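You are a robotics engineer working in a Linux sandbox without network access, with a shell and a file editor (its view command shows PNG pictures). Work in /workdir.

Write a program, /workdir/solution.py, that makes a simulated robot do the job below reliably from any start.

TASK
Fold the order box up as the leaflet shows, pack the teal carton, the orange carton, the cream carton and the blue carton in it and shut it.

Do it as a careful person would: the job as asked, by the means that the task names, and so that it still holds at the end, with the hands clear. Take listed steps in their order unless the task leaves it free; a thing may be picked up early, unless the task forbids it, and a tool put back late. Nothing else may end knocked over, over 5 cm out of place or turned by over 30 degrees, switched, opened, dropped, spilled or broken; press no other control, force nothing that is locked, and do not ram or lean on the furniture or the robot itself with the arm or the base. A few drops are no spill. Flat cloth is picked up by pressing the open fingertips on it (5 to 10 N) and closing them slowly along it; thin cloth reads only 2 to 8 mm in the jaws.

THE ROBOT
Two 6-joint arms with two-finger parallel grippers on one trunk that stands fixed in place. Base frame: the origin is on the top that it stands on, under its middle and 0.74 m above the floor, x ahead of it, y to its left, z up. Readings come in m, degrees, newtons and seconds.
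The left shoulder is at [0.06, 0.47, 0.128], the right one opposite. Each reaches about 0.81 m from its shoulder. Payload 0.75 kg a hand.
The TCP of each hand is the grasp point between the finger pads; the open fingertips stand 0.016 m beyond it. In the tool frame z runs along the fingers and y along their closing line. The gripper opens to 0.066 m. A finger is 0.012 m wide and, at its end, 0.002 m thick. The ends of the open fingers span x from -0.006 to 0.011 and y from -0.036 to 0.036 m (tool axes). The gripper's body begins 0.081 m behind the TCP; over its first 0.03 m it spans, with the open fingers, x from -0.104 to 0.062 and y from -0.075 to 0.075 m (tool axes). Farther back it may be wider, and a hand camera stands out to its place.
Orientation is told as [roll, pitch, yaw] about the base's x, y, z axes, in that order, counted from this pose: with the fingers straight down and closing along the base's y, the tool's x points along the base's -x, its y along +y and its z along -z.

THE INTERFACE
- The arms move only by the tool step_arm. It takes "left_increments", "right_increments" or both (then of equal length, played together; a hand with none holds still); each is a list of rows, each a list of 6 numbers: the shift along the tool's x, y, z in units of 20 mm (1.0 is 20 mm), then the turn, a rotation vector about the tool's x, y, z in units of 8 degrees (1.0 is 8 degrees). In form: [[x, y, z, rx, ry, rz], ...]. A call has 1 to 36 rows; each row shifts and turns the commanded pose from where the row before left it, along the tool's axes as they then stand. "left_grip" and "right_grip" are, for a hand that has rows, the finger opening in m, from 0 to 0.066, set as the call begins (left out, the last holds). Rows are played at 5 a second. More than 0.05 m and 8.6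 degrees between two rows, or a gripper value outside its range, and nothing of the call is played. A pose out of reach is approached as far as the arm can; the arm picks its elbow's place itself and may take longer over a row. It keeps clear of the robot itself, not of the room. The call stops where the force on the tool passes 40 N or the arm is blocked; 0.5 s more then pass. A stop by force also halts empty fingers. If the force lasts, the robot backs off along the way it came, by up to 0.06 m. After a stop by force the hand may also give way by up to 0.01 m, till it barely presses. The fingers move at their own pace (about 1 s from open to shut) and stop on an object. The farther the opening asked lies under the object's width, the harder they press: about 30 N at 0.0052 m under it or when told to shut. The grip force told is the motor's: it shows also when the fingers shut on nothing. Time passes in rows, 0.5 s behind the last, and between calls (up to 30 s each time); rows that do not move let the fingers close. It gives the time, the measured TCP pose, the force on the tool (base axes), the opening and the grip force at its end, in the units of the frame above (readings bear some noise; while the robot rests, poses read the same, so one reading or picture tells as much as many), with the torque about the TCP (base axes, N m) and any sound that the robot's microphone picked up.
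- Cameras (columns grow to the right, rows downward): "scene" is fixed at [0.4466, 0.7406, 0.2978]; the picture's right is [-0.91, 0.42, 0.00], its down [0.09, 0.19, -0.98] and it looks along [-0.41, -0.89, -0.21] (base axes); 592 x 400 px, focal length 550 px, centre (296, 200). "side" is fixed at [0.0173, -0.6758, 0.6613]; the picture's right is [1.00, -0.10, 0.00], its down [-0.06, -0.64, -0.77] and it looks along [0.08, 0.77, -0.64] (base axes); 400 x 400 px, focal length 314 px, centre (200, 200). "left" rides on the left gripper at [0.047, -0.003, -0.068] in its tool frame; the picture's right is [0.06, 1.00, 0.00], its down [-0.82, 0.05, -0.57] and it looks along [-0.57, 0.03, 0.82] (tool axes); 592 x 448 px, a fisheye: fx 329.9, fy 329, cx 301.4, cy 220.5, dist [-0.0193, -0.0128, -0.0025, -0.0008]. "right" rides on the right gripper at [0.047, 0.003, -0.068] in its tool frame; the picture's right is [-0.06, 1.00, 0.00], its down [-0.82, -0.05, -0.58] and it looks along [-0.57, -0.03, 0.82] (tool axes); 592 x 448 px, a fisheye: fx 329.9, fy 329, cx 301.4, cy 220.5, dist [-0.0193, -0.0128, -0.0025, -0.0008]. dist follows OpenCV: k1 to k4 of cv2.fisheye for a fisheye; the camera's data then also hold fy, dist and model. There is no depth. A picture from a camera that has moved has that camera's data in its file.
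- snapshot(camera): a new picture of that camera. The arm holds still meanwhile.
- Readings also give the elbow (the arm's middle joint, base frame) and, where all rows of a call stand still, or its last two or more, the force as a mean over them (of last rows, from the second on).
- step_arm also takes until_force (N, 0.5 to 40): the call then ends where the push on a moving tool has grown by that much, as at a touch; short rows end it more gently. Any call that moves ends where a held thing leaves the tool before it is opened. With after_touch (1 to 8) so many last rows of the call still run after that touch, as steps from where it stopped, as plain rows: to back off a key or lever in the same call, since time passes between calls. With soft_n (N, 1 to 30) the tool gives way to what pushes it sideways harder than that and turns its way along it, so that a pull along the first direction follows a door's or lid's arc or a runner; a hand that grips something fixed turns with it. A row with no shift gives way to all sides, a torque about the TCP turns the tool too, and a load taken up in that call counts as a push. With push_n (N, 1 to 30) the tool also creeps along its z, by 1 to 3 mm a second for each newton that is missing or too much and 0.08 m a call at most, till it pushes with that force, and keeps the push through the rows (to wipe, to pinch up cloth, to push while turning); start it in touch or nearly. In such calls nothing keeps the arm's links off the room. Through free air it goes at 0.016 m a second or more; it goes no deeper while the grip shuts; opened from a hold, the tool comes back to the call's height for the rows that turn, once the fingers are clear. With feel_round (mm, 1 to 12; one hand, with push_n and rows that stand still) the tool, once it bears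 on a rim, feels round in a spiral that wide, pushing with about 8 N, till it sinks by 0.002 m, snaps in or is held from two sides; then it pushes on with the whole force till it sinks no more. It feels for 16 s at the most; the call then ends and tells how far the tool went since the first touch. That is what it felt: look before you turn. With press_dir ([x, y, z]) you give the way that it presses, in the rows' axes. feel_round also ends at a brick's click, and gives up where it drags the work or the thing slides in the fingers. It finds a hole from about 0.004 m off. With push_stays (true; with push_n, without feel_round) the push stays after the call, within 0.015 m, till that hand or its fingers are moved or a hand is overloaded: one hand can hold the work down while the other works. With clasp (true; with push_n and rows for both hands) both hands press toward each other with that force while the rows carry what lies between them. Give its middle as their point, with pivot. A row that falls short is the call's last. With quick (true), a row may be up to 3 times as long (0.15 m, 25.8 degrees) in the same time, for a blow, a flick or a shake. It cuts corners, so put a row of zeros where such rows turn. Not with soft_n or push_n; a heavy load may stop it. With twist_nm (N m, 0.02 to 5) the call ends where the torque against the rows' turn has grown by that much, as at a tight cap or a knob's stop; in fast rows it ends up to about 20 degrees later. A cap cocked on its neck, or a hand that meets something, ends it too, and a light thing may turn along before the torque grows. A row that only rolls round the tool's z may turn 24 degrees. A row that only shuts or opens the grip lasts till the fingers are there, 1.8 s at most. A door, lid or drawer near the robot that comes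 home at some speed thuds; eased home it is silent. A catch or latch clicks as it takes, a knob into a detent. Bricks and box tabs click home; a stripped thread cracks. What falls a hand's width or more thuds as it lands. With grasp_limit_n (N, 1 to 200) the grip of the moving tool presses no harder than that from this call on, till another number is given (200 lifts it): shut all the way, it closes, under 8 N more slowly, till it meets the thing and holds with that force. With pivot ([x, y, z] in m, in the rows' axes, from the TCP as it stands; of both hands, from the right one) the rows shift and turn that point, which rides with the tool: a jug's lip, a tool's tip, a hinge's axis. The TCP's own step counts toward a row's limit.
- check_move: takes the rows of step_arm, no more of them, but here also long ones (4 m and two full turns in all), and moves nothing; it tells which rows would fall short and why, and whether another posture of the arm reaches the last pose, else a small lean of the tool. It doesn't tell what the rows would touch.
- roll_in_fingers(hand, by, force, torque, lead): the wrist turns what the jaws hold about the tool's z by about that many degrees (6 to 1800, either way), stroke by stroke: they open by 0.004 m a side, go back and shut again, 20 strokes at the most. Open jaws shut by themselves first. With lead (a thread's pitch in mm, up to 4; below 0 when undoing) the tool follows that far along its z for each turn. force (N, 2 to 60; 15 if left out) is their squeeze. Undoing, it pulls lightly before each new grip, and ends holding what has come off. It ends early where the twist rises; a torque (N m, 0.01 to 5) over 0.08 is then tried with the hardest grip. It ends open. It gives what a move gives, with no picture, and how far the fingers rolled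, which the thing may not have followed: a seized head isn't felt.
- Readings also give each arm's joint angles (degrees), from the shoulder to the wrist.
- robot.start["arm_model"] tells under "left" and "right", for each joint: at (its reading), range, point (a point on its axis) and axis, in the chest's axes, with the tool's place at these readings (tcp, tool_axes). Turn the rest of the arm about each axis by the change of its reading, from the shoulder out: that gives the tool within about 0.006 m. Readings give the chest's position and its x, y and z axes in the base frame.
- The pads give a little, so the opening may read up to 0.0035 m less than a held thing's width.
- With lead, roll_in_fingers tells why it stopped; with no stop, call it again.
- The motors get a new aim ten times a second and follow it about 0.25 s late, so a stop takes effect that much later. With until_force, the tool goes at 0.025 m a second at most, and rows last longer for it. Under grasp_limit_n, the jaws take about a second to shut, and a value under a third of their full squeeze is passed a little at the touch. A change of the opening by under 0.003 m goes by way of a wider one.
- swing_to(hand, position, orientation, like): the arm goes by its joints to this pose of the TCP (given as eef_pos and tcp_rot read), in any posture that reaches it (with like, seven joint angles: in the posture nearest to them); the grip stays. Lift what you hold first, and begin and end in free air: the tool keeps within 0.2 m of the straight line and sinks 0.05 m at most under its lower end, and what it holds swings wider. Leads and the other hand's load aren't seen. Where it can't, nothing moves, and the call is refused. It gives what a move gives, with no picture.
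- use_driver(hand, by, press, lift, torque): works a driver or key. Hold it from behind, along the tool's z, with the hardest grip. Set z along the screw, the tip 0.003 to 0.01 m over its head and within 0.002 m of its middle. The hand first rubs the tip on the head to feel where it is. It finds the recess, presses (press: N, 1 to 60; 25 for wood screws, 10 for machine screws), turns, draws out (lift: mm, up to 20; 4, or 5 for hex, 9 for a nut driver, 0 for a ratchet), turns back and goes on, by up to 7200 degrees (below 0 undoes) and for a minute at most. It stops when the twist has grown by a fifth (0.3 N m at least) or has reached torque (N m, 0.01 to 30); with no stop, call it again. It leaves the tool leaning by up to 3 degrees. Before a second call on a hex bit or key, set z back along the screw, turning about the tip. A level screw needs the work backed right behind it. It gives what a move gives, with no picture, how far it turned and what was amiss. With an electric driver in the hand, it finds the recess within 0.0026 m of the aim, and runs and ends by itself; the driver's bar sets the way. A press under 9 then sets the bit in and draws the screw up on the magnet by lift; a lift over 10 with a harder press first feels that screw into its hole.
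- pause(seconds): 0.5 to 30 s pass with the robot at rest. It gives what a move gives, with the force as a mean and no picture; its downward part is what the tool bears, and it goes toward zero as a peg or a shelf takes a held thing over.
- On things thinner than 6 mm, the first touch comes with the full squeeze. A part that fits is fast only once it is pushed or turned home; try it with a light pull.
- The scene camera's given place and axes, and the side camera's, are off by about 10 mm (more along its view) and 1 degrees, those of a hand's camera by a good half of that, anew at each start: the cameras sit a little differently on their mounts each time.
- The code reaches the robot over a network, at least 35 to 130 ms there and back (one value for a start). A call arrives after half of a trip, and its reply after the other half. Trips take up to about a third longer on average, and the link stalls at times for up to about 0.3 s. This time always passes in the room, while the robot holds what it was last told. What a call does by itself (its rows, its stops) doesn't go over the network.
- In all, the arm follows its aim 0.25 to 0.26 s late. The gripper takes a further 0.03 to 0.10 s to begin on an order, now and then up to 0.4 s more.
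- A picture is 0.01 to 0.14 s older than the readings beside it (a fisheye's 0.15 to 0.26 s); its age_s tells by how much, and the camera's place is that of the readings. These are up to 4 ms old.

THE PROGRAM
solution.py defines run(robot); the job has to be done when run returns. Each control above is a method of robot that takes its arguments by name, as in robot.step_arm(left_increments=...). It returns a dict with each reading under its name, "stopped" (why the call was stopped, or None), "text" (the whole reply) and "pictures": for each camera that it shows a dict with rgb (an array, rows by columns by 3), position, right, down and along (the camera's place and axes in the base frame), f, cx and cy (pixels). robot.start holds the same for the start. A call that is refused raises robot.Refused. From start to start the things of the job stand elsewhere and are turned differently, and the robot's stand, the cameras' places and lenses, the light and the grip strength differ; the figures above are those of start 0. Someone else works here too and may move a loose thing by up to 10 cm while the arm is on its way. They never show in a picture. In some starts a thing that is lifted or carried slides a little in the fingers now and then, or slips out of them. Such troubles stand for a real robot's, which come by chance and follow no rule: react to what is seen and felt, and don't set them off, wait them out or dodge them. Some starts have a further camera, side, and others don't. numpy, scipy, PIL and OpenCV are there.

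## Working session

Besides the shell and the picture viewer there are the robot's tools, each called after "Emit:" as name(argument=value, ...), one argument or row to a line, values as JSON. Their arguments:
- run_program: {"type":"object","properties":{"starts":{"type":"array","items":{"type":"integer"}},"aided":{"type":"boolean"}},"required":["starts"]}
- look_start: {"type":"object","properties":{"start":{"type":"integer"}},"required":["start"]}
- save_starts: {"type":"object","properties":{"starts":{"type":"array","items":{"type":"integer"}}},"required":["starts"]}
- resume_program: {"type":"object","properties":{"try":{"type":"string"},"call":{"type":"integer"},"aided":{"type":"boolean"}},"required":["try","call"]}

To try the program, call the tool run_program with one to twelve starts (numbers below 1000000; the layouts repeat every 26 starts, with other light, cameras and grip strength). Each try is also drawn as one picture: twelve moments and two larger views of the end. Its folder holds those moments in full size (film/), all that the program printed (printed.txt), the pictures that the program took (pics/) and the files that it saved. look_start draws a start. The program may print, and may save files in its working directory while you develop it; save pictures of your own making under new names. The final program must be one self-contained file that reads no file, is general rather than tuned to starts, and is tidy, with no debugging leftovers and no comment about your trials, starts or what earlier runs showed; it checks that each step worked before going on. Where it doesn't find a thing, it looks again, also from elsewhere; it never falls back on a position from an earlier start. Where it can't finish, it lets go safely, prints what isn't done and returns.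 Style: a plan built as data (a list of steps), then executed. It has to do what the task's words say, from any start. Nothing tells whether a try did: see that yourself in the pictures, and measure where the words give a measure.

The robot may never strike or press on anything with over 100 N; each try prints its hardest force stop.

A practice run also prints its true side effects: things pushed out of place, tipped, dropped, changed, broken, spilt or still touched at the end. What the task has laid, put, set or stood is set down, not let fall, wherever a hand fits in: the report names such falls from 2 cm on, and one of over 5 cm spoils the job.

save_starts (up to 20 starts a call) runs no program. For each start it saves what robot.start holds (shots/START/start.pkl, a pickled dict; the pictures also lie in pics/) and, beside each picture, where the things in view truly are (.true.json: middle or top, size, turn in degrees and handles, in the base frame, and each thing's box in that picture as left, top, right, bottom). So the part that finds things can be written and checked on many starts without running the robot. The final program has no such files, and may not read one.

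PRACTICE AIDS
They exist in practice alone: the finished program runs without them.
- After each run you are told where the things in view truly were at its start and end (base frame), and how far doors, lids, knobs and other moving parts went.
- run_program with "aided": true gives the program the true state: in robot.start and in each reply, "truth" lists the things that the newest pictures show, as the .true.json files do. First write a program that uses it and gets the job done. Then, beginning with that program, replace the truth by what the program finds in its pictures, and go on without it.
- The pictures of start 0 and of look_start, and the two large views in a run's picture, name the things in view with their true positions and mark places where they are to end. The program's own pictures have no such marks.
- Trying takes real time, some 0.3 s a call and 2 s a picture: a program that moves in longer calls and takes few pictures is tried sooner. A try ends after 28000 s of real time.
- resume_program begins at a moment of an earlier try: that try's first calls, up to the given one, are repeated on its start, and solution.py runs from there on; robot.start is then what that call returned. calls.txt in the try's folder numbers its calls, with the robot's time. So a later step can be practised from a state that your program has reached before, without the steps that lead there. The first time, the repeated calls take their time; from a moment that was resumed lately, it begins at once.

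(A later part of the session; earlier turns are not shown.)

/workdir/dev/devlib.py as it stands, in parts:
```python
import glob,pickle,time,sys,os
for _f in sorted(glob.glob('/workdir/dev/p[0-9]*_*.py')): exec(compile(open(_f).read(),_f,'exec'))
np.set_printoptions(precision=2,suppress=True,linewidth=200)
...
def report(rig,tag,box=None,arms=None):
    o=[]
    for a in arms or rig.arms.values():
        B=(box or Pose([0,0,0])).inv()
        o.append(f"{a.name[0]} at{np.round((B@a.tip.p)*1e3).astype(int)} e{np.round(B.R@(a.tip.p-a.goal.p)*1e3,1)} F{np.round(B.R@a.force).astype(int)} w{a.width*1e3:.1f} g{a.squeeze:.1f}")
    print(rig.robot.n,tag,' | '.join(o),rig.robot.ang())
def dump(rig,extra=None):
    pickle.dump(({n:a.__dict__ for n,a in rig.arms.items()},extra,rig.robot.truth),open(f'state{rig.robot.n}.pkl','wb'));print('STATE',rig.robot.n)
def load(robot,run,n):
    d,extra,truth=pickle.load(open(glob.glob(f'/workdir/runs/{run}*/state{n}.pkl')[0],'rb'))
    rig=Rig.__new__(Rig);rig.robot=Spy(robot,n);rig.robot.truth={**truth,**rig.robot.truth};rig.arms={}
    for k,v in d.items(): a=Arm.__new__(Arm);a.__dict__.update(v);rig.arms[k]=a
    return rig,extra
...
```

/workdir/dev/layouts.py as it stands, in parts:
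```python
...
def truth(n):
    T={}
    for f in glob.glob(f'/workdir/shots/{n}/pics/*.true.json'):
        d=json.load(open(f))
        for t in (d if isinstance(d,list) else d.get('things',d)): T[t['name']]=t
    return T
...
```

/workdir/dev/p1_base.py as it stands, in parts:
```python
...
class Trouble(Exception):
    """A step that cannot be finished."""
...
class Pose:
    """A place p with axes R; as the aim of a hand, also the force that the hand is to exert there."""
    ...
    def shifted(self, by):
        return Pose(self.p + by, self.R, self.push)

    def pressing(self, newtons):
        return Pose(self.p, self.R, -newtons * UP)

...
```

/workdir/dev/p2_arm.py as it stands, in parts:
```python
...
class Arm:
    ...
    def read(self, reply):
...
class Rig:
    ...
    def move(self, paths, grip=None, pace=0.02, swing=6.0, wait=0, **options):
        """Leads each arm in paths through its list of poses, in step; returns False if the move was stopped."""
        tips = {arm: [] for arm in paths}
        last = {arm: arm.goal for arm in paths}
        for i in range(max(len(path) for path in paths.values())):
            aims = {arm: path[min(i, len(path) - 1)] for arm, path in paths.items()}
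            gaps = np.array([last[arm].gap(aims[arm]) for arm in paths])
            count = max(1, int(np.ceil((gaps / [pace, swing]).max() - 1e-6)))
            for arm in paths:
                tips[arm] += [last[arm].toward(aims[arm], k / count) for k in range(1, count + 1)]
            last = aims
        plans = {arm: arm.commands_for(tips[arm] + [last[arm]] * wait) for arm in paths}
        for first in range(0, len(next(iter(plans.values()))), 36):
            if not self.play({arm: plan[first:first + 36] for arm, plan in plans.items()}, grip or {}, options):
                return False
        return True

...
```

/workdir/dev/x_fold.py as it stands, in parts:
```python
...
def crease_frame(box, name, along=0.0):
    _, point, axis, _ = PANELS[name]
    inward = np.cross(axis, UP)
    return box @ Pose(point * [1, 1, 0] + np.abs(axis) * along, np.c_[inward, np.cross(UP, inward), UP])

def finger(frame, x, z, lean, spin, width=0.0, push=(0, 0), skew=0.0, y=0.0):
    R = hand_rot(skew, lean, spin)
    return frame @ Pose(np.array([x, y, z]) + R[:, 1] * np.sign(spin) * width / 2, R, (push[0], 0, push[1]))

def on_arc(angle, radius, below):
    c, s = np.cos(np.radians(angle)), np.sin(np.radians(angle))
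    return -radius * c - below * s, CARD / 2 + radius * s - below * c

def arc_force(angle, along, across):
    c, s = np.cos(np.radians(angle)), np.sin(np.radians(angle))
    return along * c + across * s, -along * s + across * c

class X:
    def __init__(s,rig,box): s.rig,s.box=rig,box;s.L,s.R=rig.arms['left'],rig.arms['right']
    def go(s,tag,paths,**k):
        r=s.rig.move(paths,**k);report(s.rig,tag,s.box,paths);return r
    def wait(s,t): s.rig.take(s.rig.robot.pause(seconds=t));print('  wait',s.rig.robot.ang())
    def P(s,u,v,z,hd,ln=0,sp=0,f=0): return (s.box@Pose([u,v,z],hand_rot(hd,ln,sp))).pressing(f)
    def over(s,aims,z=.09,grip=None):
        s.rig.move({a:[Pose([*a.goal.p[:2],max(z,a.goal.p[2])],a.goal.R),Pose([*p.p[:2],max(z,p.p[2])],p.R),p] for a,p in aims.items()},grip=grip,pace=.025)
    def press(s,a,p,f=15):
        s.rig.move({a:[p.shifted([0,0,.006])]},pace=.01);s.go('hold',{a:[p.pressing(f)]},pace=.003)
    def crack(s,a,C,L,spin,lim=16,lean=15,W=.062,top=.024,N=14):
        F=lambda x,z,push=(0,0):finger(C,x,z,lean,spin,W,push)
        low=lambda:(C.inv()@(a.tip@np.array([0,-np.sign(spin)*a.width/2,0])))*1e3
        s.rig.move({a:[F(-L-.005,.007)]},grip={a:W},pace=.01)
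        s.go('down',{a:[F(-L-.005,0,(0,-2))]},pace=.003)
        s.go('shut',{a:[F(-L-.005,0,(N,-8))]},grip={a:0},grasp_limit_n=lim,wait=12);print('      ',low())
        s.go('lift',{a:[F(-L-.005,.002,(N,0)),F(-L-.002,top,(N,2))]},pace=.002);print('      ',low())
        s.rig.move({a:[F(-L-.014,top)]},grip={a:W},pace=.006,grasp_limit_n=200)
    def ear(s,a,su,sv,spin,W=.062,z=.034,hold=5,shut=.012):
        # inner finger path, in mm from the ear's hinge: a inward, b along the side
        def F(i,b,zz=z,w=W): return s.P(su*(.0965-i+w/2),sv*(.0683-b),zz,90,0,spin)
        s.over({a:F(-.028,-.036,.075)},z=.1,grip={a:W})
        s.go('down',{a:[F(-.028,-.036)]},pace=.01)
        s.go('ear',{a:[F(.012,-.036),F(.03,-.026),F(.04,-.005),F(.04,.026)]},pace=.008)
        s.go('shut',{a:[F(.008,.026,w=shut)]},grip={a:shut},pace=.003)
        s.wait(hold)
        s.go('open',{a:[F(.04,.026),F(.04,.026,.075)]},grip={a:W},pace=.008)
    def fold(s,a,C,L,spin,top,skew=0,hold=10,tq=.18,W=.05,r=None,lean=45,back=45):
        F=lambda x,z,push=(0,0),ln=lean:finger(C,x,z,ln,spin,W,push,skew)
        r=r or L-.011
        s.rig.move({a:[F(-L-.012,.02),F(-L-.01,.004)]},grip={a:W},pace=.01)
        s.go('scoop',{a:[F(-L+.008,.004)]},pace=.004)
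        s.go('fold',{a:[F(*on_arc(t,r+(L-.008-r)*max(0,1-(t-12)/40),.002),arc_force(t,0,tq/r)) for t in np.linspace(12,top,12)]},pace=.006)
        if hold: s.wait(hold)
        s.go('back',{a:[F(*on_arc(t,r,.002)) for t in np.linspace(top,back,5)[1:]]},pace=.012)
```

Emit:
resume_program(
  try="018_start24",
  call=23,
  aided=true,
)

```text
start 24: the program ran to its end; ended at 155 s after 96 calls; force stops 0; side effects: order is still touched; picture: runs/027_start24/film.png
truly, at the start (base frame, m): order box middle [0.165, 0.116, 0.002], turned -100.0 degrees; teal carton middle [0.073, -0.147, 0.014], turned -93.0 degrees; order box inside top [0.167, 0.116, 0.003], turned -100.0 degrees; orange carton middle [0.064, -0.226, 0.013], turned -99.0 degrees; cream carton middle [0.165, -0.157, 0.013], turned -99.0 degrees; blue carton middle [0.156, -0.237, 0.014], turned -93.0 degrees; order box left back ear middle [0.28, 0.218, 0.002], turned to 0.0 degrees (shut 90.0, open 0.0); order box left lid wing middle [0.37, 0.191, 0.002], turned to 0.0 degrees (shut 90.0, open 0.0); order box left side middle [0.186, 0.235, 0.002], turned to 0.0 degrees (shut 90.0, open 0.0); order box left front ear middle [0.09, 0.252, 0.002], turned to -0.0 degrees (shut 90.0, open 0.0); order box lid middle [0.348, 0.084, 0.002], turned to 0.0 degrees (shut 90.0, open 0.0); order box back wall middle [0.259, 0.099, 0.002], turned to -0.0 degrees (shut 90.0, open 0.0)
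truly, at the end (base frame, m): order box middle [0.165, 0.117, 0.002], turned -100.0 degrees; teal carton middle [0.073, -0.147, 0.014], turned -93.0 degrees; order box inside top [0.167, 0.117, 0.003], turned -100.0 degrees; orange carton middle [0.064, -0.226, 0.013], turned -99.0 degrees; cream carton middle [0.165, -0.153, 0.013], turned -99.0 degrees; blue carton middle [0.156, -0.237, 0.014], turned -93.0 degrees; order box right side middle [0.144, -0.002, 0.002], turned to 0.5 degrees (shut 90.0, open 0.0); order box back wall middle [0.259, 0.1, 0.002], turned to 0.1 degrees (shut 90.0, open 0.0); order box front wall middle [0.071, 0.133, 0.002], turned to 0.0 degrees (shut 90.0, open 0.0); order box right back ear middle [0.238, -0.018, 0.002], turned to 0.1 degrees (shut 90.0, open 0.0); order box left side middle [0.186, 0.236, 0.002], turned to 0.1 degrees (shut 90.0, open 0.0); order box right front ear middle [0.048, 0.015, 0.002], turned to -0.0 degrees (shut 90.0, open 0.0); order box wall top middle [0.044, 0.138, 0.002], turned to -0.0 degrees (shut 90.0, open 0.0); order box left back ear middle [0.279, 0.219, 0.002], turned to 0.1 degrees (shut 90.0, open 0.0); order box inner wall middle [0.017, 0.143, 0.002], turned to -0.0 degrees (shut 90.0, open 0.0); order box left front ear middle [0.09, 0.252, 0.002], turned to -0.0 degrees (shut 90.0, open 0.0)
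truly, parts that move: order box left back ear turns from 90 (shut) to 0 (open) degrees: 0 at the start, 0 to 0.1 on the way, 0.1 at the end; order box left lid wing turns from 90 (shut) to 0 (open) degrees: 0 at the start, 0 to 0 on the way, 0 at the end; order box left side turns from 90 (shut) to 0 (open) degrees: 0 at the start, 0 to 0.1 on the way, 0.1 at the end; order box left front ear turns from 90 (shut) to 0 (open) degrees: -0 at the start, -0 to -0 on the way, -0 at the end; order box lid turns from 90 (shut) to 0 (open) degrees: 0 at the start, 0 to 0 on the way, 0 at the end; order box back wall turns from 90 (shut) to 0 (open) degrees: -0 at the start, -0 to 0.1 on the way, 0.1 at the end; order box right back ear turns from 90 (shut) to 0 (open) degrees: 0 at the start, 0 to 0.1 on the way, 0.1 at the end; order box right lid wing turns from 90 (shut) to 0 (open) degrees: 0 at the start, 0 to 0 on the way, 0 at the end
26 hold l at[-1  0  5] e[-0.6 -0.2  1. ] F[-1  5 31] w0.0 g25.5 box [0.165, 0.116, 0.002] -100.0 t0 
ln8 N7 z0=-0.3 push x-0.9 z0.3 g2.8 F[-15.  -1.   7.] | 0.7 s0.3 d0.1 g3.1 | 4.2 s0.3 d0.4 g4.0 | 7.8 s0.2 d0.3 g4.4
ln8 N13 z0=-0.5 push x-0.6 z0.4 g5.9 F[-17.  -1.  10.] | 1.1 s0.1 d-0.1 g5.9 | 3.0 s-0.0 d-0.2 g6.4 | 7.6 s0.2 d0.1 g6.6
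ln8 N20 z0=-0.2 push x-0.3 z0.1 g9.0 F[-31.  -1.  11.] | 2.5 s-0.3 d0.2 g9.4 | 2.8 s-0.4 d0.3 g9.5 | 6.0 s-0.5 d0.2 g9.1
ln20 N7 z0=0.4 push x-1.0 z-0.1 g2.1 F[-16.   0.   6.] | 2.5 s-0.8 d-0.2 g3.7 | 6.6 s-0.4 d-0.1 g3.4 | 0.0 s14.3 d5.5 g0.0
ln20 N13 z0=0.3 push x-0.7 z0.2 g4.9 F[-24.  -0.  10.] | 1.2 s0.1 d-0.3 g6.0 | 4.1 s0.1 d0.0 g6.5 | 0.6 s22.5 d16.0 g0.0
ln20 N20 z0=0.3 push x-0.6 z0.0 g7.6 F[-31.  -0.  11.] | 0.8 s-0.1 d0.0 g9.7 | 2.3 s0.1 d0.6 g9.5 | 5.3 s0.1 d0.6 g9.4
ln32 N7 z0=0.7 push x-0.6 z0.2 g0.5 F[-14.   2.   6.] | 1.0 s3.0 d1.0 g0.1 | 1.0 s12.6 d8.4 g0.1 | 1.0 s18.5 d9.7 g0.1
ln32 N13 z0=0.7 push x-0.6 z-0.2 g3.7 F[-22.  -0.   9.] | 2.9 s-0.6 d0.1 g6.4 | 5.7 s-0.4 d0.3 g5.5 | 0.6 s23.4 d16.2 g0.1
ln32 N20 z0=0.7 push x-0.6 z-0.4 g6.3 F[-29.   2.  14.] | 0.8 s-0.6 d0.1 g8.3 | 4.4 s-0.5 d0.4 g7.3 | 6.4 s1.9 d1.2 g7.3
  !! 90 ["right hand out of reach, approached as far as the arm can: row 2 (row 2: the arm can't take that pose from this posture; short by 0.003 m and 2.0 degrees)"]
ln45 N7 z0=9.2 push x2.4 z8.7 g0.1 F[-7.  1.  2.] | 0.5 s18.9 d7.5 g0.1
ln45 N13 z0=7.3 push x5.2 z9.4 g0.0 F[-8.  1.  2.] | 0.5 s23.1 d10.6 g0.0
ln45 N20 z0=9.0 push x7.9 z12.0 g0.0 F[-8.  2.  2.] | 0.5 s27.6 d15.1 g0.0
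  ?? gaps hands/mast/table [1000.   60.    7.]
  ?? gaps hands/mast/table [1000.   57.    9.]
ln55 N7 z0=19.6 push x2.4 z7.6 g0.0 F[-8. -0.  2.] | 0.5 s19.4 d7.2 g0.0
  ?? gaps hands/mast/table [1000.   60.    7.]
  ?? gaps hands/mast/table [1000.   57.    9.]
ln55 N13 z0=19.4 push x5.9 z10.2 g0.1 F[-8.  1.  3.] | 0.5 s24.9 d12.7 g0.2
  ?? gaps hands/mast/table [1000.   60.    7.]
  ?? gaps hands/mast/table [1000.   57.    8.]
ln55 N20 z0=18.5 push x7.3 z12.2 g0.0 F[-7.  0.  4.] | 0.5 s30.9 d16.4 g0.1
```

```bash
cd /workdir
cat > solution.py <<'E'
import sys; sys.path.insert(0,'/workdir/dev')
import devlib; from devlib import *
exec(open('/workdir/dev/x_fold.py').read())
def crack4(s,a,C,L,spin,name,lean=8,N=16,T=7,dn=.35):
    W=L-.004
    F=lambda x,z,push=(0,0),t=0:finger(C,x,z,lean-t,spin,W,push)
    low=lambda:(C.inv()@(a.tip@np.array([0,-np.sign(spin)*a.width/2,0])))*1e3
    ang=lambda:s.rig.robot.truth[name]['now']
    s.rig.move({a:[F(-L-.005,.012),F(-L-.005,.006)]},grip={a:W},pace=.01)
    s.rig.move({a:[F(-L-.005,.0,(0,-1))]},pace=.003);p0=low();z0=p0[2]*1e-3
    ok=s.rig.move({a:[F(-L-.005+.005*k/4,z0,(N*k/4,-3-N*dn*k/4)) for k in (1,2,3,4)]},pace=.002);p1=low()
    o=f'{name} z0={p0[2]:.1f} push x{p1[0]+L*1e3:.1f} z{p1[2]-p0[2]:.1f} g{a.squeeze} F{(C.R.T@a.force).round()}'
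    x0=p1[0]*1e-3+L
    for ts in ((0,3,6,9,12),(15,18,21),(24,27,30)) if ok else ():
        s.rig.move({a:[F(*(np.array(on_arc(t,L,.0015))+[x0,z0]),arc_force(t,N,T*min(1,t/14)),min(20,max(0,t-3))) for t in ts]},pace=.003);p=low();th=ang()
        o+=f' | {th:.1f} s{p[2]-p0[2]-on_arc(th,L,.0015)[1]*1e3:.1f} d{p[0]-p1[0]-(on_arc(th,L,.0015)[0]+L)*1e3:.1f} g{a.squeeze}'
    x,z=on_arc(30,L,0)
    s.rig.move({a:[F(x,z,t=20),F(-L-.014,z,t=10)]},pace=.006)
    print(o,'rest',ang())
def run(robot):
    rig,box=load(robot,'018_start24',23);x=X(rig,box);L,R=x.L,x.R;t0=rig.robot.box()
    for name,al,ln,a,h,spin,hp in (('left side',0,.048,L,R,-90,(0,0,.0045,180+30,45,0)),('right side',0,.048,R,L,90,(0,0,.0045,-70,35,0)),
        ('right lid wing',.195,.0398,R,L,90,(-.02,.19,.0045,20,40,0)),('left lid wing',.195,.0398,L,R,-90,(.02,.17,.0045,180-10,45,0)),
        ('lid flap',-.04,.0396,L,R,90,(.02,.17,.0045,180-40,45,0))):
        x.box=rig.robot.box()@t0.inv()@box;hp=x.P(*hp)
        C=crease_frame(x.box,name.replace('lid ',''),al)
        x.over({a:finger(C,-.054,.03,8,spin,.04),h:hp.shifted([0,0,.03])},grip={a:.04,h:0})
        x.press(h,hp,18)
        crack4(x,a,C,ln,spin,name)
        rig.move({a:[a.goal.shifted(C.R@[-.01,0,.06])],h:[h.goal.pressing(0),h.goal.pressing(0).shifted([0,0,.07])]})
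E
```

```text
(no output)
```

Emit:
resume_program(
  try="018_start24",
  call=23,
  aided=true,
)

```text
start 24: the program ran to its end; ended at 122 s after 55 calls; force stops 0; side effects: none; picture: runs/028_start24/film.png
truly, at the start (base frame, m): order box middle [0.165, 0.116, 0.002], turned -100.0 degrees; teal carton middle [0.073, -0.147, 0.014], turned -93.0 degrees; order box inside top [0.167, 0.116, 0.003], turned -100.0 degrees; orange carton middle [0.064, -0.226, 0.013], turned -99.0 degrees; cream carton middle [0.165, -0.157, 0.013], turned -99.0 degrees; blue carton middle [0.156, -0.237, 0.014], turned -93.0 degrees; order box left back ear middle [0.28, 0.218, 0.002], turned to 0.0 degrees (shut 90.0, open 0.0); order box left lid wing middle [0.37, 0.191, 0.002], turned to 0.0 degrees (shut 90.0, open 0.0); order box left side middle [0.186, 0.235, 0.002], turned to 0.0 degrees (shut 90.0, open 0.0); order box left front ear middle [0.09, 0.252, 0.002], turned to -0.0 degrees (shut 90.0, open 0.0); order box lid middle [0.348, 0.084, 0.002], turned to 0.0 degrees (shut 90.0, open 0.0); order box back wall middle [0.259, 0.099, 0.002], turned to -0.0 degrees (shut 90.0, open 0.0)
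truly, at the end (base frame, m): order box middle [0.164, 0.111, 0.002], turned -97.0 degrees; teal carton middle [0.073, -0.147, 0.014], turned -93.0 degrees; order box inside top [0.165, 0.111, 0.003], turned -97.0 degrees; orange carton middle [0.064, -0.226, 0.013], turned -99.0 degrees; cream carton middle [0.165, -0.157, 0.013], turned -99.0 degrees; blue carton middle [0.156, -0.237, 0.014], turned -93.0 degrees; order box lid middle [0.349, 0.089, 0.002], turned to 0.1 degrees (shut 90.0, open 0.0); order box lid flap middle [0.434, 0.079, 0.002], turned to 0.1 degrees (shut 90.0, open 0.0); order box back wall middle [0.259, 0.1, 0.002], turned to -0.1 degrees (shut 90.0, open 0.0); order box right lid wing middle [0.339, -0.021, 0.004], turned to 6.5 degrees (shut 90.0, open 0.0); order box right back ear middle [0.244, -0.02, 0.006], turned to 0.1 degrees (shut 90.0, open 0.0); order box leaflet middle [0.589, 0.004, 0.133], turned -105.0 degrees; order box left lid wing middle [0.364, 0.198, 0.002], turned to 0.1 degrees (shut 90.0, open 0.0); order box left back ear middle [0.272, 0.219, 0.004], turned to 0.1 degrees (shut 90.0, open 0.0); order box right side middle [0.15, -0.009, 0.006], turned to 9.5 degrees (shut 90.0, open 0.0); order box left side middle [0.178, 0.231, 0.004], turned to 6.2 degrees (shut 90.0, open 0.0)
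truly, parts that move: order box left back ear turns from 90 (shut) to 0 (open) degrees: 0 at the start, 0 to 0.1 on the way, 0.1 at the end; order box left lid wing turns from 90 (shut) to 0 (open) degrees: 0 at the start, 0 to 10.3 on the way, 0.1 at the end; order box left side turns from 90 (shut) to 0 (open) degrees: 0 at the start, 0 to 19.6 on the way, 6.2 at the end; order box left front ear turns from 90 (shut) to 0 (open) degrees: -0 at the start, -0 to -0 on the way, -0 at the end; order box lid turns from 90 (shut) to 0 (open) degrees: 0 at the start, 0 to 0.1 on the way, 0.1 at the end; order box back wall turns from 90 (shut) to 0 (open) degrees: -0 at the start, -0.1 to 0.1 on the way, -0.1 at the end; order box right back ear turns from 90 (shut) to 0 (open) degrees: 0 at the start, 0 to 0.1 on the way, 0.1 at the end; order box right lid wing turns from 90 (shut) to 0 (open) degrees: 0 at the start, 0 to 23.4 on the way, 6.5 at the end
26 hold r at[2 2 6] e[2.4 1.9 1.7] F[ 1  2 23] w0.0 g23.8 box [0.165, 0.116, 0.002] -100.0 t0 
left side z0=1.4 push x1.1 z-0.3 g4.7 F[-16.  -7.  14.] | 10.6 s-0.2 d0.5 g6.8 | 19.6 s-0.4 d0.9 g7.0 | 6.1 s19.6 d22.9 g0.1 rest 6.1
  ?? gaps hands/mast/table [ 9. 31. 66.]
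37 hold l at[0 0 6] e[ 0.2 -0.3  1. ] F[-1  4 28] w0.0 g25.0 box [0.166, 0.117, 0.002] -100.0 t0 ls=6
  ?? gaps hands/mast/table [11. 34. 36.]
  ?? gaps hands/mast/table [ 9. 38. 36.]
  ?? gaps hands/mast/table [ 7. 31. 36.]
right side z0=0.0 push x0.7 z-0.2 g6.6 F[-25.  -0.   8.] | 15.2 s-0.3 d-0.1 g8.5 | 28.9 s-0.6 d-0.5 g9.3 | 9.5 s19.8 d20.6 g0.0 rest 9.5
48 hold l at[-19 189   6] e[ 0.8 -0.5  1.7] F[-6 -4 28] w0.0 g25.4 box [0.166, 0.117, 0.002] -100.0 t0 ls=6 rs=10
right lid wing z0=0.6 push x0.6 z-1.6 g7.4 F[-28.   8.   9.] | 23.4 s-1.3 d1.6 g6.4 | 6.5 s18.7 d20.4 g0.0 | 6.5 s19.5 d20.6 g0.1 rest 6.5
59 hold r at[ 23 171   6] e[2.6 0.5 1.3] F[ 6  0 21] w0.0 g25.5 box [0.168, 0.114, 0.002] -99.0 t0 ls=6 rs=10 rlw=6
left lid wing z0=0.1 push x0.2 z0.4 g4.1 F[-14. -13.  14.] | 10.3 s0.3 d0.9 g4.6 | 0.1 s16.4 d24.2 g0.1 | 0.1 s18.8 d25.4 g0.1 rest 0.1
70 hold r at[ 21 169   6] e[ 1.4 -1.4  1.8] F[-6  1 19] w0.0 g25.6 box [0.17, 0.116, 0.002] -99.0 t0 ls=6 rs=10 rlw=6
lid flap z0=-0.4 push x-0.3 z-0.1 g4.4 F[-20.   7.  14.] | 2.3 s0.2 d6.9 g4.2 | 11.5 s0.5 d6.9 g3.8 | 13.5 s0.7 d8.0 g4.3 rest 0.1
```

```bash
cd /workdir
python3 - <<'E'
s=open('/workdir/dev/x_fold.py').read()
a=s.index("    def crack(");b=s.index("    def ear(")
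s=s[:a]+'''    def track(s):
        s.box=s.rig.robot.box()@s.off
    def crack(s,a,h,C,L,spin,G=8.5,goal=32,lever=None,T=5):
        lever=lever or L;W=min(L-.004,.06);held=h.goal
        F=lambda x,z,push=(0,0),t=0:finger(C,x,z,8-t,spin,W,push)
        H=lambda n:Pose(held.p,held.R,held.push-C.R[:,0]*n/2)
        low=lambda:(C.inv()@(a.tip@np.array([0,-np.sign(spin)*a.width/2,0])))
        s.rig.move({a:[F(-L-.005,.012),F(-L-.005,.006)]},grip={a:W},pace=.01)
        s.rig.move({a:[F(-L-.005,-.001,(0,-1))]},pace=.003);z0=low()[2];N=2*G
        s.rig.move({a:[F(-L-.005+.005*k/4,z0,(N*k/4,-3-N*.3*k/4)) for k in (1,2,3,4)],h:[H(N*k/4) for k in (1,2,3,4)]},pace=.002)
        o=f'crack z0={z0*1e3:.1f} g{a.squeeze}'
        for _ in range(3):
            if a.squeeze>G-1.5: break
            N+=min(6,2*(G-a.squeeze));s.rig.move({a:[F(-L,z0,(N,-3-.3*N))]});o+=f' g{a.squeeze}'
        x0,_,z0=low()+[L,0,0];o+=f' x0={x0*1e3:.1f}';t=-4;best=now=0
        for _ in range(14):
            t+=4;x,z=on_arc(t,L,.0015);aim=now+4
            if not s.rig.move({a:[F(x+x0,z+z0,arc_force(aim,N,T*min(1,aim/12)),min(20,now+2))]},pace=.002): break
            now=np.degrees(np.arcsin(np.clip((low()[2]-z0)/L,0,1)));o+=f' |{now:.0f} g{a.squeeze}'
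            if a.squeeze<2: break
            best=now;N+=np.clip(2*(G-a.squeeze),-3,4)
            if now>goal: break
        x,z=on_arc(best,L,.0015)
        s.rig.move({a:[F(x+x0,z+z0,t=min(20,best)),F(-L-.014,z+z0+.004)],h:[held]},pace=.006)
        print(o,f'N{N:.0f}',s.rig.robot.ang());return best
'''+s[b:s.index("    def fold(")]+'''    def fold(s,a,C,L,spin,top,skew=0,hold=10,tq=.18,W=.055,r=None,lean=45,back=45):
        F=lambda x,z,push=(0,0),ln=lean:finger(C,x,z,ln,spin,W,push,skew)
        r=r or L-.011
        s.rig.move({a:[F(-L-.012,.02),F(-L-.008,.003)]},grip={a:W},pace=.01)
        s.go('scoop',{a:[F(-L+.005,.003)]},pace=.004)
        if not s.go('fold',{a:[F(*on_arc(t,np.interp(t,[20,55],[L-.006,r]),np.interp(t,[10,50],[.005,.002])),arc_force(t,0,tq/r)) for t in np.linspace(14,top,12)]},pace=.006): raise Trouble('fold')
        if hold: s.wait(hold)
        s.go('back',{a:[F(*on_arc(t,r,.002)) for t in np.linspace(top,back,5)[1:]]},pace=.012)
'''
s=s.replace("s.L,s.R=rig.arms['left'],rig.arms['right']","s.L,s.R=rig.arms['left'],rig.arms['right'];s.off=off")
s=s.replace("def __init__(s,rig,box)","def __init__(s,rig,box,off=None)")
open('/workdir/dev/x_fold.py','w').write(s)
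E
cat > solution.py <<'E'
import sys; sys.path.insert(0,'/workdir/dev')
import devlib; from devlib import *
exec(open('/workdir/dev/x_fold.py').read())
def run(robot):
    rig,box=load(robot,'018_start24',23);x=X(rig,box,rig.robot.box().inv()@box);L,R=x.L,x.R
    for name,a,h,spin,skew,hp in (('left side',L,R,-90,-10,(0,0,.0045,180+30,45,0)),('right side',R,L,90,25,(-.01,0,.0045,-70,40,0))):
        x.track();C=crease_frame(x.box,name);hp=x.P(*hp)
        x.over({a:finger(C,-.054,.03,8,spin,.044),h:hp.shifted([0,0,.03])},grip={a:.044,h:0})
        x.press(h,hp,20)
        for _ in range(3):
            best=x.crack(a,h,C,.048,spin);x.track();C=crease_frame(x.box,name)
            if best>24: break
        x.fold(a,C,.048,spin,132,skew,hold=10)
        x.go('up',{a:[a.goal.shifted(C.R@[-.02,0,0]),a.goal.shifted(C.R@[-.02,0,.06])],h:[h.goal.pressing(0),h.goal.pressing(0).shifted([0,0,.07])]})
    dump(rig,(x.box,x.off))
E
```

```text
(no output)
```

Emit:
resume_program(
  try="018_start24",
  call=23,
  aided=true,
)

```text
start 24: the program crashed; ended at 74 s after 25 calls; force stops 0; side effects: order is still touched; picture: runs/029_start24/film.png
truly, at the start (base frame, m): order box middle [0.165, 0.116, 0.002], turned -100.0 degrees; teal carton middle [0.073, -0.147, 0.014], turned -93.0 degrees; order box inside top [0.167, 0.116, 0.003], turned -100.0 degrees; orange carton middle [0.064, -0.226, 0.013], turned -99.0 degrees; cream carton middle [0.165, -0.157, 0.013], turned -99.0 degrees; blue carton middle [0.156, -0.237, 0.014], turned -93.0 degrees; order box left back ear middle [0.28, 0.218, 0.002], turned to 0.0 degrees (shut 90.0, open 0.0); order box left lid wing middle [0.37, 0.191, 0.002], turned to 0.0 degrees (shut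 90.0, open 0.0); order box left side middle [0.186, 0.235, 0.002], turned to 0.0 degrees (shut 90.0, open 0.0); order box left front ear middle [0.09, 0.252, 0.002], turned to -0.0 degrees (shut 90.0, open 0.0); order box lid middle [0.348, 0.084, 0.002], turned to 0.0 degrees (shut 90.0, open 0.0); order box back wall middle [0.259, 0.099, 0.002], turned to -0.0 degrees (shut 90.0, open 0.0)
truly, at the end (base frame, m): order box middle [0.166, 0.111, 0.002], turned -102.0 degrees; teal carton middle [0.073, -0.147, 0.014], turned -93.0 degrees; order box inside top [0.168, 0.111, 0.003], turned -102.0 degrees; orange carton middle [0.064, -0.226, 0.013], turned -99.0 degrees; cream carton middle [0.165, -0.157, 0.013], turned -99.0 degrees; blue carton middle [0.156, -0.237, 0.014], turned -93.0 degrees; order box left side middle [0.187, 0.21, 0.025], turned to 79.7 degrees (shut 90.0, open 0.0); order box back wall middle [0.26, 0.092, 0.002], turned to 0.1 degrees (shut 90.0, open 0.0); order box left back ear middle [0.28, 0.191, 0.025], turned to -1.0 degrees (shut 90.0, open 0.0); order box front wall middle [0.073, 0.13, 0.002], turned to 0.1 degrees (shut 90.0, open 0.0); order box left front ear middle [0.091, 0.23, 0.025], turned to -1.1 degrees (shut 90.0, open 0.0); order box right side middle [0.142, -0.007, 0.002], turned to 0.1 degrees (shut 90.0, open 0.0); order box wall top middle [0.046, 0.136, 0.002], turned to -0.0 degrees (shut 90.0, open 0.0); order box right back ear middle [0.236, -0.026, 0.002], turned to 0.2 degrees (shut 90.0, open 0.0); order box right front ear middle [0.047, 0.013, 0.002], turned to 0.0 degrees (shut 90.0, open 0.0); order box inner wall middle [0.019, 0.141, 0.002], turned to -0.0 degrees (shut 90.0, open 0.0)
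truly, parts that move: order box left back ear turns from 90 (shut) to 0 (open) degrees: 0 at the start, -1 to 0.2 on the way, -1 at the end; order box left lid wing turns from 90 (shut) to 0 (open) degrees: 0 at the start, 0 to 0 on the way, 0 at the end; order box left side turns from 90 (shut) to 0 (open) degrees: 0 at the start, 0 to 134.8 on the way, 79.7 at the end; order box left front ear turns from 90 (shut) to 0 (open) degrees: -0 at the start, -1.1 to -0 on the way, -1.1 at the end; order box lid turns from 90 (shut) to 0 (open) degrees: 0 at the start, 0 to 0 on the way, 0 at the end; order box back wall turns from 90 (shut) to 0 (open) degrees: -0 at the start, -0 to 0.1 on the way, 0.1 at the end; order box right back ear turns from 90 (shut) to 0 (open) degrees: 0 at the start, 0 to 0.2 on the way, 0.2 at the end; order box right lid wing turns from 90 (shut) to 0 (open) degrees: 0 at the start, 0 to 0 on the way, 0 at the end
26 hold r at[3 2 6] e[2.6 1.7 1.5] F[ 5  0 24] w0.0 g23.9 box [0.165, 0.116, 0.002] -100.0 t0 
crack z0=1.1 g5.8 g7.3 x0=1.2 |0 g6.9 |3 g8.3 |9 g8.5 |12 g8.2 |15 g8.5 |18 g8.6 |22 g8.5 |24 g8.7 |26 g7.6 |31 g9.2 |36 g9.0 N25 box [0.166, 0.111, 0.002] -102.0 t0 ls=12
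44 scoop l at[-121   -2   22] e[-0.8  1.4 -0.5] F[-4 -6  1] w55.0 g0.1 box [0.166, 0.111, 0.002] -102.0 t0 ls=12
45 fold l at[-55  -2  49] e[-0.5  1.8 -1.1] F[-8 -4  4] w55.0 g0.5 box [0.166, 0.111, 0.002] -102.0 t0 ls=134
  wait box [0.166, 0.111, 0.002] -102.0 t0 lbe=-1 ls=135 lfe=-1
47 back l at[-105   -2   45] e[-0.5  1.  -0.4] F[2 1 4] w55.0 g0.1 box [0.166, 0.111, 0.002] -102.0 t0 lbe=-1 ls=80 lfe=-1
Traceback (most recent call last):
  File "solution.py", line 14, in run
    x.go('up',{a:[a.goal.shifted(C.R@[-.02,0,0]),a.goal.shifted(C.R@[-.02,0,.06])],h:[h.goal.pressing(0),h.goal.pressing(0).shifted([0,0,.07])]})
    ~~~~^^^^^^^^^^^^^^^^^^^^^^^^^^^^^^^^^^^^^^^^^^^^^^^^^^^^^^^^^^^^^^^^^^^^^^^^^^^^^^^^^^^^^^^^^^^^^^^^^^^^^^^^^^^^^^^^^^^^^^^^^^^^^^^^^^^^^^^^^
  File "<string>", line 22, in go
  File "/workdir/dev/p2_arm.py", line 164, in move
    if not self.play({arm: plan[first:first + 36] for arm, plan in plans.items()}, grip or {}, options):
           ~~~~~~~~~^^^^^^^^^^^^^^^^^^^^^^^^^^^^^^^^^^^^^^^^^^^^^^^^^^^^^^^^^^^^^^^^^^^^^^^^^^^^^^^^^^^
  File "/workdir/dev/devlib.py", line 48, in _checked
    return _play(rig,plans,grip,options)
  File "/workdir/dev/p2_arm.py", line 180, in play
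    reply = self.take(self.robot.step_arm(**call))
                      ~~~~~~~~~~~~~~~~~~~^^^^^^^^
  File "/workdir/dev/devlib.py", line 13, in f
    r=getattr(s.robot,name)(**k);s.n+=1
Refused: row 1 steps farther than a row can; nothing moved
```

```bash
cd /workdir
python3 - <<'E'
s=open('/workdir/dev/p2_arm.py').read()
s=s.replace("""            gaps = np.array([last[arm].gap(aims[arm]) for arm in paths])
            count = max(1, int(np.ceil((gaps / [pace, swing]).max() - 1e-6)))""","""            gaps = np.array([[*last[arm].gap(aims[arm]), np.linalg.norm(aims[arm].push - last[arm].push)] for arm in paths])
            count = max(1, int(np.ceil((gaps / [pace, swing, 6.5]).max() - 1e-6)))""")
open('/workdir/dev/p2_arm.py','w').write(s)
s=open('/workdir/dev/x_fold.py').read()
s=s.replace("def ear(s,a,su,sv,spin,","def ear(s,a,su,sv,hd,").replace("zz,90,0,spin)","zz,hd,0,0)")
open('/workdir/dev/x_fold.py','w').write(s)
s=open('/workdir/solution.py').read()
s+='''    for su,a,h,hp in ((-1,L,R,(.05,.19,.004,-160,30,0)),(1,R,L,(-.05,.19,.004,-20,20,0))):
        x.track();hp=x.P(*hp)
        x.over({h:hp.shifted([0,0,.03]),a:x.P(su*.15,-.09,.1,-90)},z=.1,grip={h:.06,a:.062})
        x.press(h,hp,15)
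        for sv in (-1,1):
            x.track();x.ear(a,su,sv,-90)
        x.go('up',{a:[a.goal.shifted([0,0,.03])],h:[h.goal.pressing(0),h.goal.pressing(0).shifted([0,0,.09])]})
    dump(rig,(x.box,x.off))
'''
open('/workdir/solution.py','w').write(s)
E
```

```text
(no output)
```

Emit:
resume_program(
  try="018_start24",
  call=23,
  aided=true,
)

```text
start 24: the program ran to its end; ended at 252 s after 98 calls; force stops 1, the hardest at 40 N; side effects: none; picture: runs/030_start24/film.png
truly, at the start (base frame, m): order box middle [0.165, 0.116, 0.002], turned -100.0 degrees; teal carton middle [0.073, -0.147, 0.014], turned -93.0 degrees; order box inside top [0.167, 0.116, 0.003], turned -100.0 degrees; orange carton middle [0.064, -0.226, 0.013], turned -99.0 degrees; cream carton middle [0.165, -0.157, 0.013], turned -99.0 degrees; blue carton middle [0.156, -0.237, 0.014], turned -93.0 degrees; order box left back ear middle [0.28, 0.218, 0.002], turned to 0.0 degrees (shut 90.0, open 0.0); order box left lid wing middle [0.37, 0.191, 0.002], turned to 0.0 degrees (shut 90.0, open 0.0); order box left side middle [0.186, 0.235, 0.002], turned to 0.0 degrees (shut 90.0, open 0.0); order box left front ear middle [0.09, 0.252, 0.002], turned to -0.0 degrees (shut 90.0, open 0.0); order box lid middle [0.348, 0.084, 0.002], turned to 0.0 degrees (shut 90.0, open 0.0); order box back wall middle [0.259, 0.099, 0.002], turned to -0.0 degrees (shut 90.0, open 0.0)
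truly, at the end (base frame, m): order box middle [0.177, 0.015, 0.002], turned -94.0 degrees; teal carton middle [0.074, -0.169, 0.014], turned -91.0 degrees; order box inside top [0.178, 0.015, 0.003], turned -94.0 degrees; orange carton middle [0.068, -0.248, 0.013], turned -97.0 degrees; cream carton middle [0.166, -0.175, 0.013], turned -97.0 degrees; blue carton middle [0.161, -0.255, 0.014], turned -91.0 degrees; order box lid middle [0.362, 0.002, 0.002], turned to 0.0 degrees (shut 90.0, open 0.0); order box left lid wing middle [0.373, 0.112, 0.002], turned to 0.4 degrees (shut 90.0, open 0.0); order box right side middle [0.168, -0.105, 0.002], turned to 0.2 degrees (shut 90.0, open 0.0); order box left back ear middle [0.279, 0.112, 0.024], turned to -0.2 degrees (shut 90.0, open 0.0); order box right back ear middle [0.263, -0.112, 0.002], turned to 1.1 degrees (shut 90.0, open 0.0); order box lid flap middle [0.448, -0.004, 0.002], turned to 0.1 degrees (shut 90.0, open 0.0); order box back wall middle [0.272, 0.008, 0.002], turned to -0.0 degrees (shut 90.0, open 0.0); order box right front ear middle [0.071, -0.098, 0.002], turned to 1.2 degrees (shut 90.0, open 0.0); order box right lid wing middle [0.358, -0.108, 0.002], turned to 0.3 degrees (shut 90.0, open 0.0); order box front wall middle [0.081, 0.022, 0.002], turned to 0.7 degrees (shut 90.0, open 0.0)
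truly, parts that move: order box left back ear turns from 90 (shut) to 0 (open) degrees: 0 at the start, -1.2 to 0.3 on the way, -0.2 at the end; order box left lid wing turns from 90 (shut) to 0 (open) degrees: 0 at the start, 0 to 0.4 on the way, 0.4 at the end; order box left side turns from 90 (shut) to 0 (open) degrees: 0 at the start, 0 to 135.2 on the way, 71.6 at the end; order box left front ear turns from 90 (shut) to 0 (open) degrees: -0 at the start, -1.4 to 0.7 on the way, -1.3 at the end; order box lid turns from 90 (shut) to 0 (open) degrees: 0 at the start, -0.1 to 0.4 on the way, 0 at the end; order box back wall turns from 90 (shut) to 0 (open) degrees: -0 at the start, -0.6 to 0.4 on the way, -0 at the end; order box right back ear turns from 90 (shut) to 0 (open) degrees: 0 at the start, 0 to 1.2 on the way, 1.1 at the end; order box right lid wing turns from 90 (shut) to 0 (open) degrees: 0 at the start, 0 to 0.3 on the way, 0.3 at the end
[0.188, 0.032, 0.002] -100.0 t0 ls=47
98 open l at[-88 -43  74] e[-0.5 -0.5 -1. ] F[ 1 -1 -6] w61.4 g0.0 box [0.188, 0.023, 0.002] -98.0 t0 ls=66 lfe=-1 rbe=1
100 down l at[-158  106   37] e[-2.9  1.2  2.9] F[2 1 4] w61.4 g0.0 box [0.188, 0.023, 0.002] -98.0 t0 ls=66 lfe=-1 rbe=1
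101 ear l at[-92  49  35] e[-4.7  6.9  0.5] F[6 8 2] w61.0 g0.0 box [0.177, 0.014, 0.002] -94.0 t0 lbe=-1 ls=135 lfe=-1 rbe=1
102 shut l at[-96  44  33] e[-1.   2.1 -0.7] F[8 5 0] w12.0 g0.0 box [0.177, 0.014, 0.002] -94.0 t0 ls=102 lfe=-1 rbe=1
  wait box [0.177, 0.014, 0.002] -94.0 t0 ls=101 lfe=-1 rbe=1
104 open l at[-88  41  73] e[-0.7 -1.3 -1.9] F[ 0  0 -6] w62.4 g0.0 box [0.177, 0.014, 0.002] -94.0 t0 ls=72 lfe=-1 rbe=1
105 up l at[-87  42 104] e[ 0.6 -0.3 -1. ] F[ 1  1 -5] w62.4 g0.1 | r at[ 25 152 101] e[-0.9  4.1  6.5] F[ 1  0 -4] w60.5 g0.1 box [0.176, 0.015, 0.002] -94.0 t0 ls=72 lfe=-1 rbe=1
108 hold l at[-53 190   4] e[-3.5 -0.2  0.1] F[-1 -1 19] w59.5 g0.1 box [0.176, 0.015, 0.002] -94.0 t0 ls=72? lfe=-1? rbe=1? rfe=1
110 down r at[ 150 -106   41] e[-5.4 -1.3  7.3] F[-1 -1  4] w61.7 g0.0 box [0.176, 0.015, 0.002] -94.0 t0 ls=72? lfe=-1? rbe=1? rfe=1
  ?? gaps hands/mast/table [1000.    2.   59.]
111 ear r at[ 84 -41  41] e[-3.3  1.3  7.2] F[ 9 -1  0] w61.7 g0.1 box [0.176, 0.015, 0.002] -94.0 t0 ls=72? lfe=-1? rbe=1? rfe=1
112 shut r at[ 90 -41  40] e[-4.9  0.9  5.8] F[-11  -1  -2] w12.3 g0.0 box [0.176, 0.015, 0.002] -94.0 t0 ls=72? lfe=-1? rbe=1? rfe=1
  wait box [0.176, 0.015, 0.002] -94.0 t0 ls=72? lfe=-1? rbe=1? rfe=1
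  ?? gaps hands/mast/table [1000.   15.   59.]
114 open r at[ 85 -39  79] e[-2.6  3.3  4.3] F[ 1  0 -5] w61.6 g0.0 box [0.176, 0.015, 0.002] -94.0 t0 ls=72? lfe=-1? rbe=1? rfe=1
116 down r at[152 107  40] e[-3.9  2.8  6.3] F[-1  0  4] w61.6 g0.1 box [0.176, 0.015, 0.002] -94.0 t0 ls=72 lfe=-1? rbe=1 rfe=1?
117 ear r at[83 42 38] e[-4.5  0.1  3.9] F[-11   4  -3] w61.6 g0.0 box [0.176, 0.015, 0.002] -94.0 t0 ls=72? lfe=-1? rbe=1 rfe=1
118 shut r at[89 43 39] e[-5.1  0.9  4.9] F[-11   2  -1] w12.3 g0.0 box [0.176, 0.015, 0.002] -94.0 t0 ls=72? lfe=-1? rbe=1 rfe=1
  wait box [0.176, 0.015, 0.002] -94.0 t0 ls=72? lfe=-1? rbe=1 rfe=1
120 open r at[85 43 78] e[-2.6  0.4  3.1] F[ 0  1 -5] w61.6 g0.0 box [0.176, 0.015, 0.002] -94.0 t0 ls=72? lfe=-1? rbe=1 rfe=1
121 up r at[ 85  43 110] e[-2.5  0.4  4.8] F[ 0  1 -5] w61.6 g0.1 | l at[-52 192  90] e[-2.4  1.9 -3.9] F[ 0  0 -5] w59.8 g0.1 box [0.177, 0.015, 0.002] -94.0 t0 ls=72? lfe=-1? rbe=1 rfe=1
STATE 121
```

```bash
cd /workdir; head -34 runs/030_start24/printed.txt | cut -c1-230
```

```text
26 hold r at[2 2 6] e[2.  1.9 1.9] F[10  1 24] w0.0 g23.8 box [0.165, 0.116, 0.002] -100.0 t0 
  !! 33 ['stopped in row 2 (right hand): the force on the tool passed its limit at 40 N (the readings are from after the stop); the commanded pose is now the measured one']
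crack z0=1.2 g6.0 g7.5 x0=0.7 |1 g6.7 |3 g7.3 N28 box [0.166, 0.11, 0.002] -101.0 t0 
crack z0=1.1 g4.3 g3.7 g3.7 g5.2 x0=10.9 |20 g0.0 N35 box [0.164, 0.095, 0.002] -103.0 t0 
crack z0=1.2 g3.7 g5.2 g3.6 g4.3 x0=9.5 |20 g0.0 N35 box [0.161, 0.083, 0.002] -103.0 t0 ls=1
52 scoop l at[-125   -2   23] e[-4.5  1.4  0.9] F[-9 -7  2] w55.3 g1.0 box [0.161, 0.083, 0.002] -103.0 t0 
  ?? gaps hands/mast/table [ 8. 69. 19.]
53 fold l at[-47  -2  63] e[ 7.3  1.4 13.5] F[ 0 -3 12] w53.2 g0.0 box [0.159, 0.079, 0.001] -105.0 t0 ls=121
  wait box [0.159, 0.08, 0.002] -105.0 t0 ls=123
  ?? gaps hands/mast/table [11. 69. 19.]
55 back l at[-106   -1   47] e[-1.2  2.2  1.6] F[2 1 6] w54.9 g0.1 box [0.159, 0.08, 0.002] -105.0 t0 ls=33
56 up l at[-128   -3  105] e[-3.5  0.8 -1.1] F[ 1 -1 -6] w55.0 g0.1 | r at[-35  -4  80] e[-2.7 -0.8  5.8] F[ 0  1 -7] w0.0 g0.1 box [0.159, 0.08, 0.002] -105.0 t0 ls=51
59 hold l at[-13   0   6] e[-3.4 -0.2  1.4] F[-1  0 23] w0.0 g21.1 box [0.159, 0.08, 0.002] -105.0 t0 ls=51
  ?? gaps hands/mast/table [ 5. 21. 27.]
  ?? gaps hands/mast/table [ 6. 21. 27.]
crack z0=8.0 g0.0 g0.2 g0.1 g0.1 x0=36.8 |36 g0.1 N35 box [0.16, 0.076, 0.002] -105.0 t0 ls=51
  ?? gaps hands/mast/table [ 9. 23. 27.]
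  ?? gaps hands/mast/table [10. 23. 27.]
crack z0=6.0 g0.0 g0.0 g0.1 g0.1 x0=37.8 |36 g0.0 N35 box [0.161, 0.074, 0.002] -105.0 t0 ls=51
  ?? gaps hands/mast/table [10. 25. 27.]
  ?? gaps hands/mast/table [11. 25. 27.]
crack z0=6.7 g0.0 g0.1 g0.0 g0.2 x0=38.1 |33 g0.0 N35 box [0.161, 0.073, 0.002] -105.0 t0 ls=51
85 scoop r at[119  -6  31] e[-3.2  2.5  8.4] F[ 8 -1  0] w55.4 g0.0 box [0.161, 0.073, 0.002] -105.0 t0 ls=51
86 fold r at[52 -7 58] e[-3.3  1.2  8.5] F[9 0 4] w55.4 g0.0 box [0.161, 0.073, 0.002] -105.0 t0 ls=51
  wait box [0.161, 0.073, 0.002] -105.0 t0 ls=51
88 back r at[103  -7  55] e[-3.5  1.2  9.2] F[-8 -1 -2] w55.4 g0.0 box [0.161, 0.073, 0.002] -105.0 t0 ls=51
89 up r at[125  -5 114] e[-1.8  3.6  8.8] F[-1 -2 -6] w55.4 g0.1 | l at[-17  -2  72] e[-1.1  1.5 -2.7] F[ 0 -2 -5] w0.0 g21.7 box [0.161, 0.074, 0.002] -105.0 t0 ls=51
STATE 89
92 hold r at[ 50 190   5] e[-0.2  0.3  0.6] F[ 0  1 13] w60.2 g0.2 box [0.161, 0.074, 0.002] -105.0 t0 ls=51
94 down l at[-158 -105   37] e[-2.1 -1.1  2.8] F[-3  0 10] w61.4 g0.1 box [0.161, 0.074, 0.002] -105.0 t0 ls=48
95 ear l at[-87 -62  37] e[  0.2 -19.9   3.1] F[-14 -22  11] w61.1 g0.1 box [0.179, 0.014, 0.002] -94.0 t0 ls=54
96 shut l at[-96 -46  34] e[-1.1 -4.1  0.2] F[9 0 0] w12.3 g0.1 box [0.188, 0.031, 0.002] -100.0 t0 ls=47
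  wait box [0.188, 0.032, 0.002] -100.0 t0 ls=47
98 open l at[-88 -43  74] e[-0.5 -0.5 -1. ] F[ 1 -1 -6] w61.4 g0.0 box [0.188, 0.023, 0.002] -98.0 t0 ls=66 lfe=-1 rbe=1
```

```bash
cd /workdir
python3 - <<'E'
s=open('/workdir/dev/x_fold.py').read()
s=s.replace(",h:[H(N*k/4) for k in (1,2,3,4)]","").replace(",h:[held]}","}").replace("G=8.5","G=8").replace(";held=h.goal","").replace("        H=lambda n:Pose(held.p,held.R,held.push-C.R[:,0]*n/2)\n","")
s+='''
_mv=Rig.move
def _strict(rig,*a,**k):
    if not _mv(rig,*a,**k) and not k.get('until_force'): report(rig,'STOP');raise Trouble('stopped')
    return True
Rig.move=_strict
'''
open('/workdir/dev/x_fold.py','w').write(s)
E
```

```text
(no output)
```

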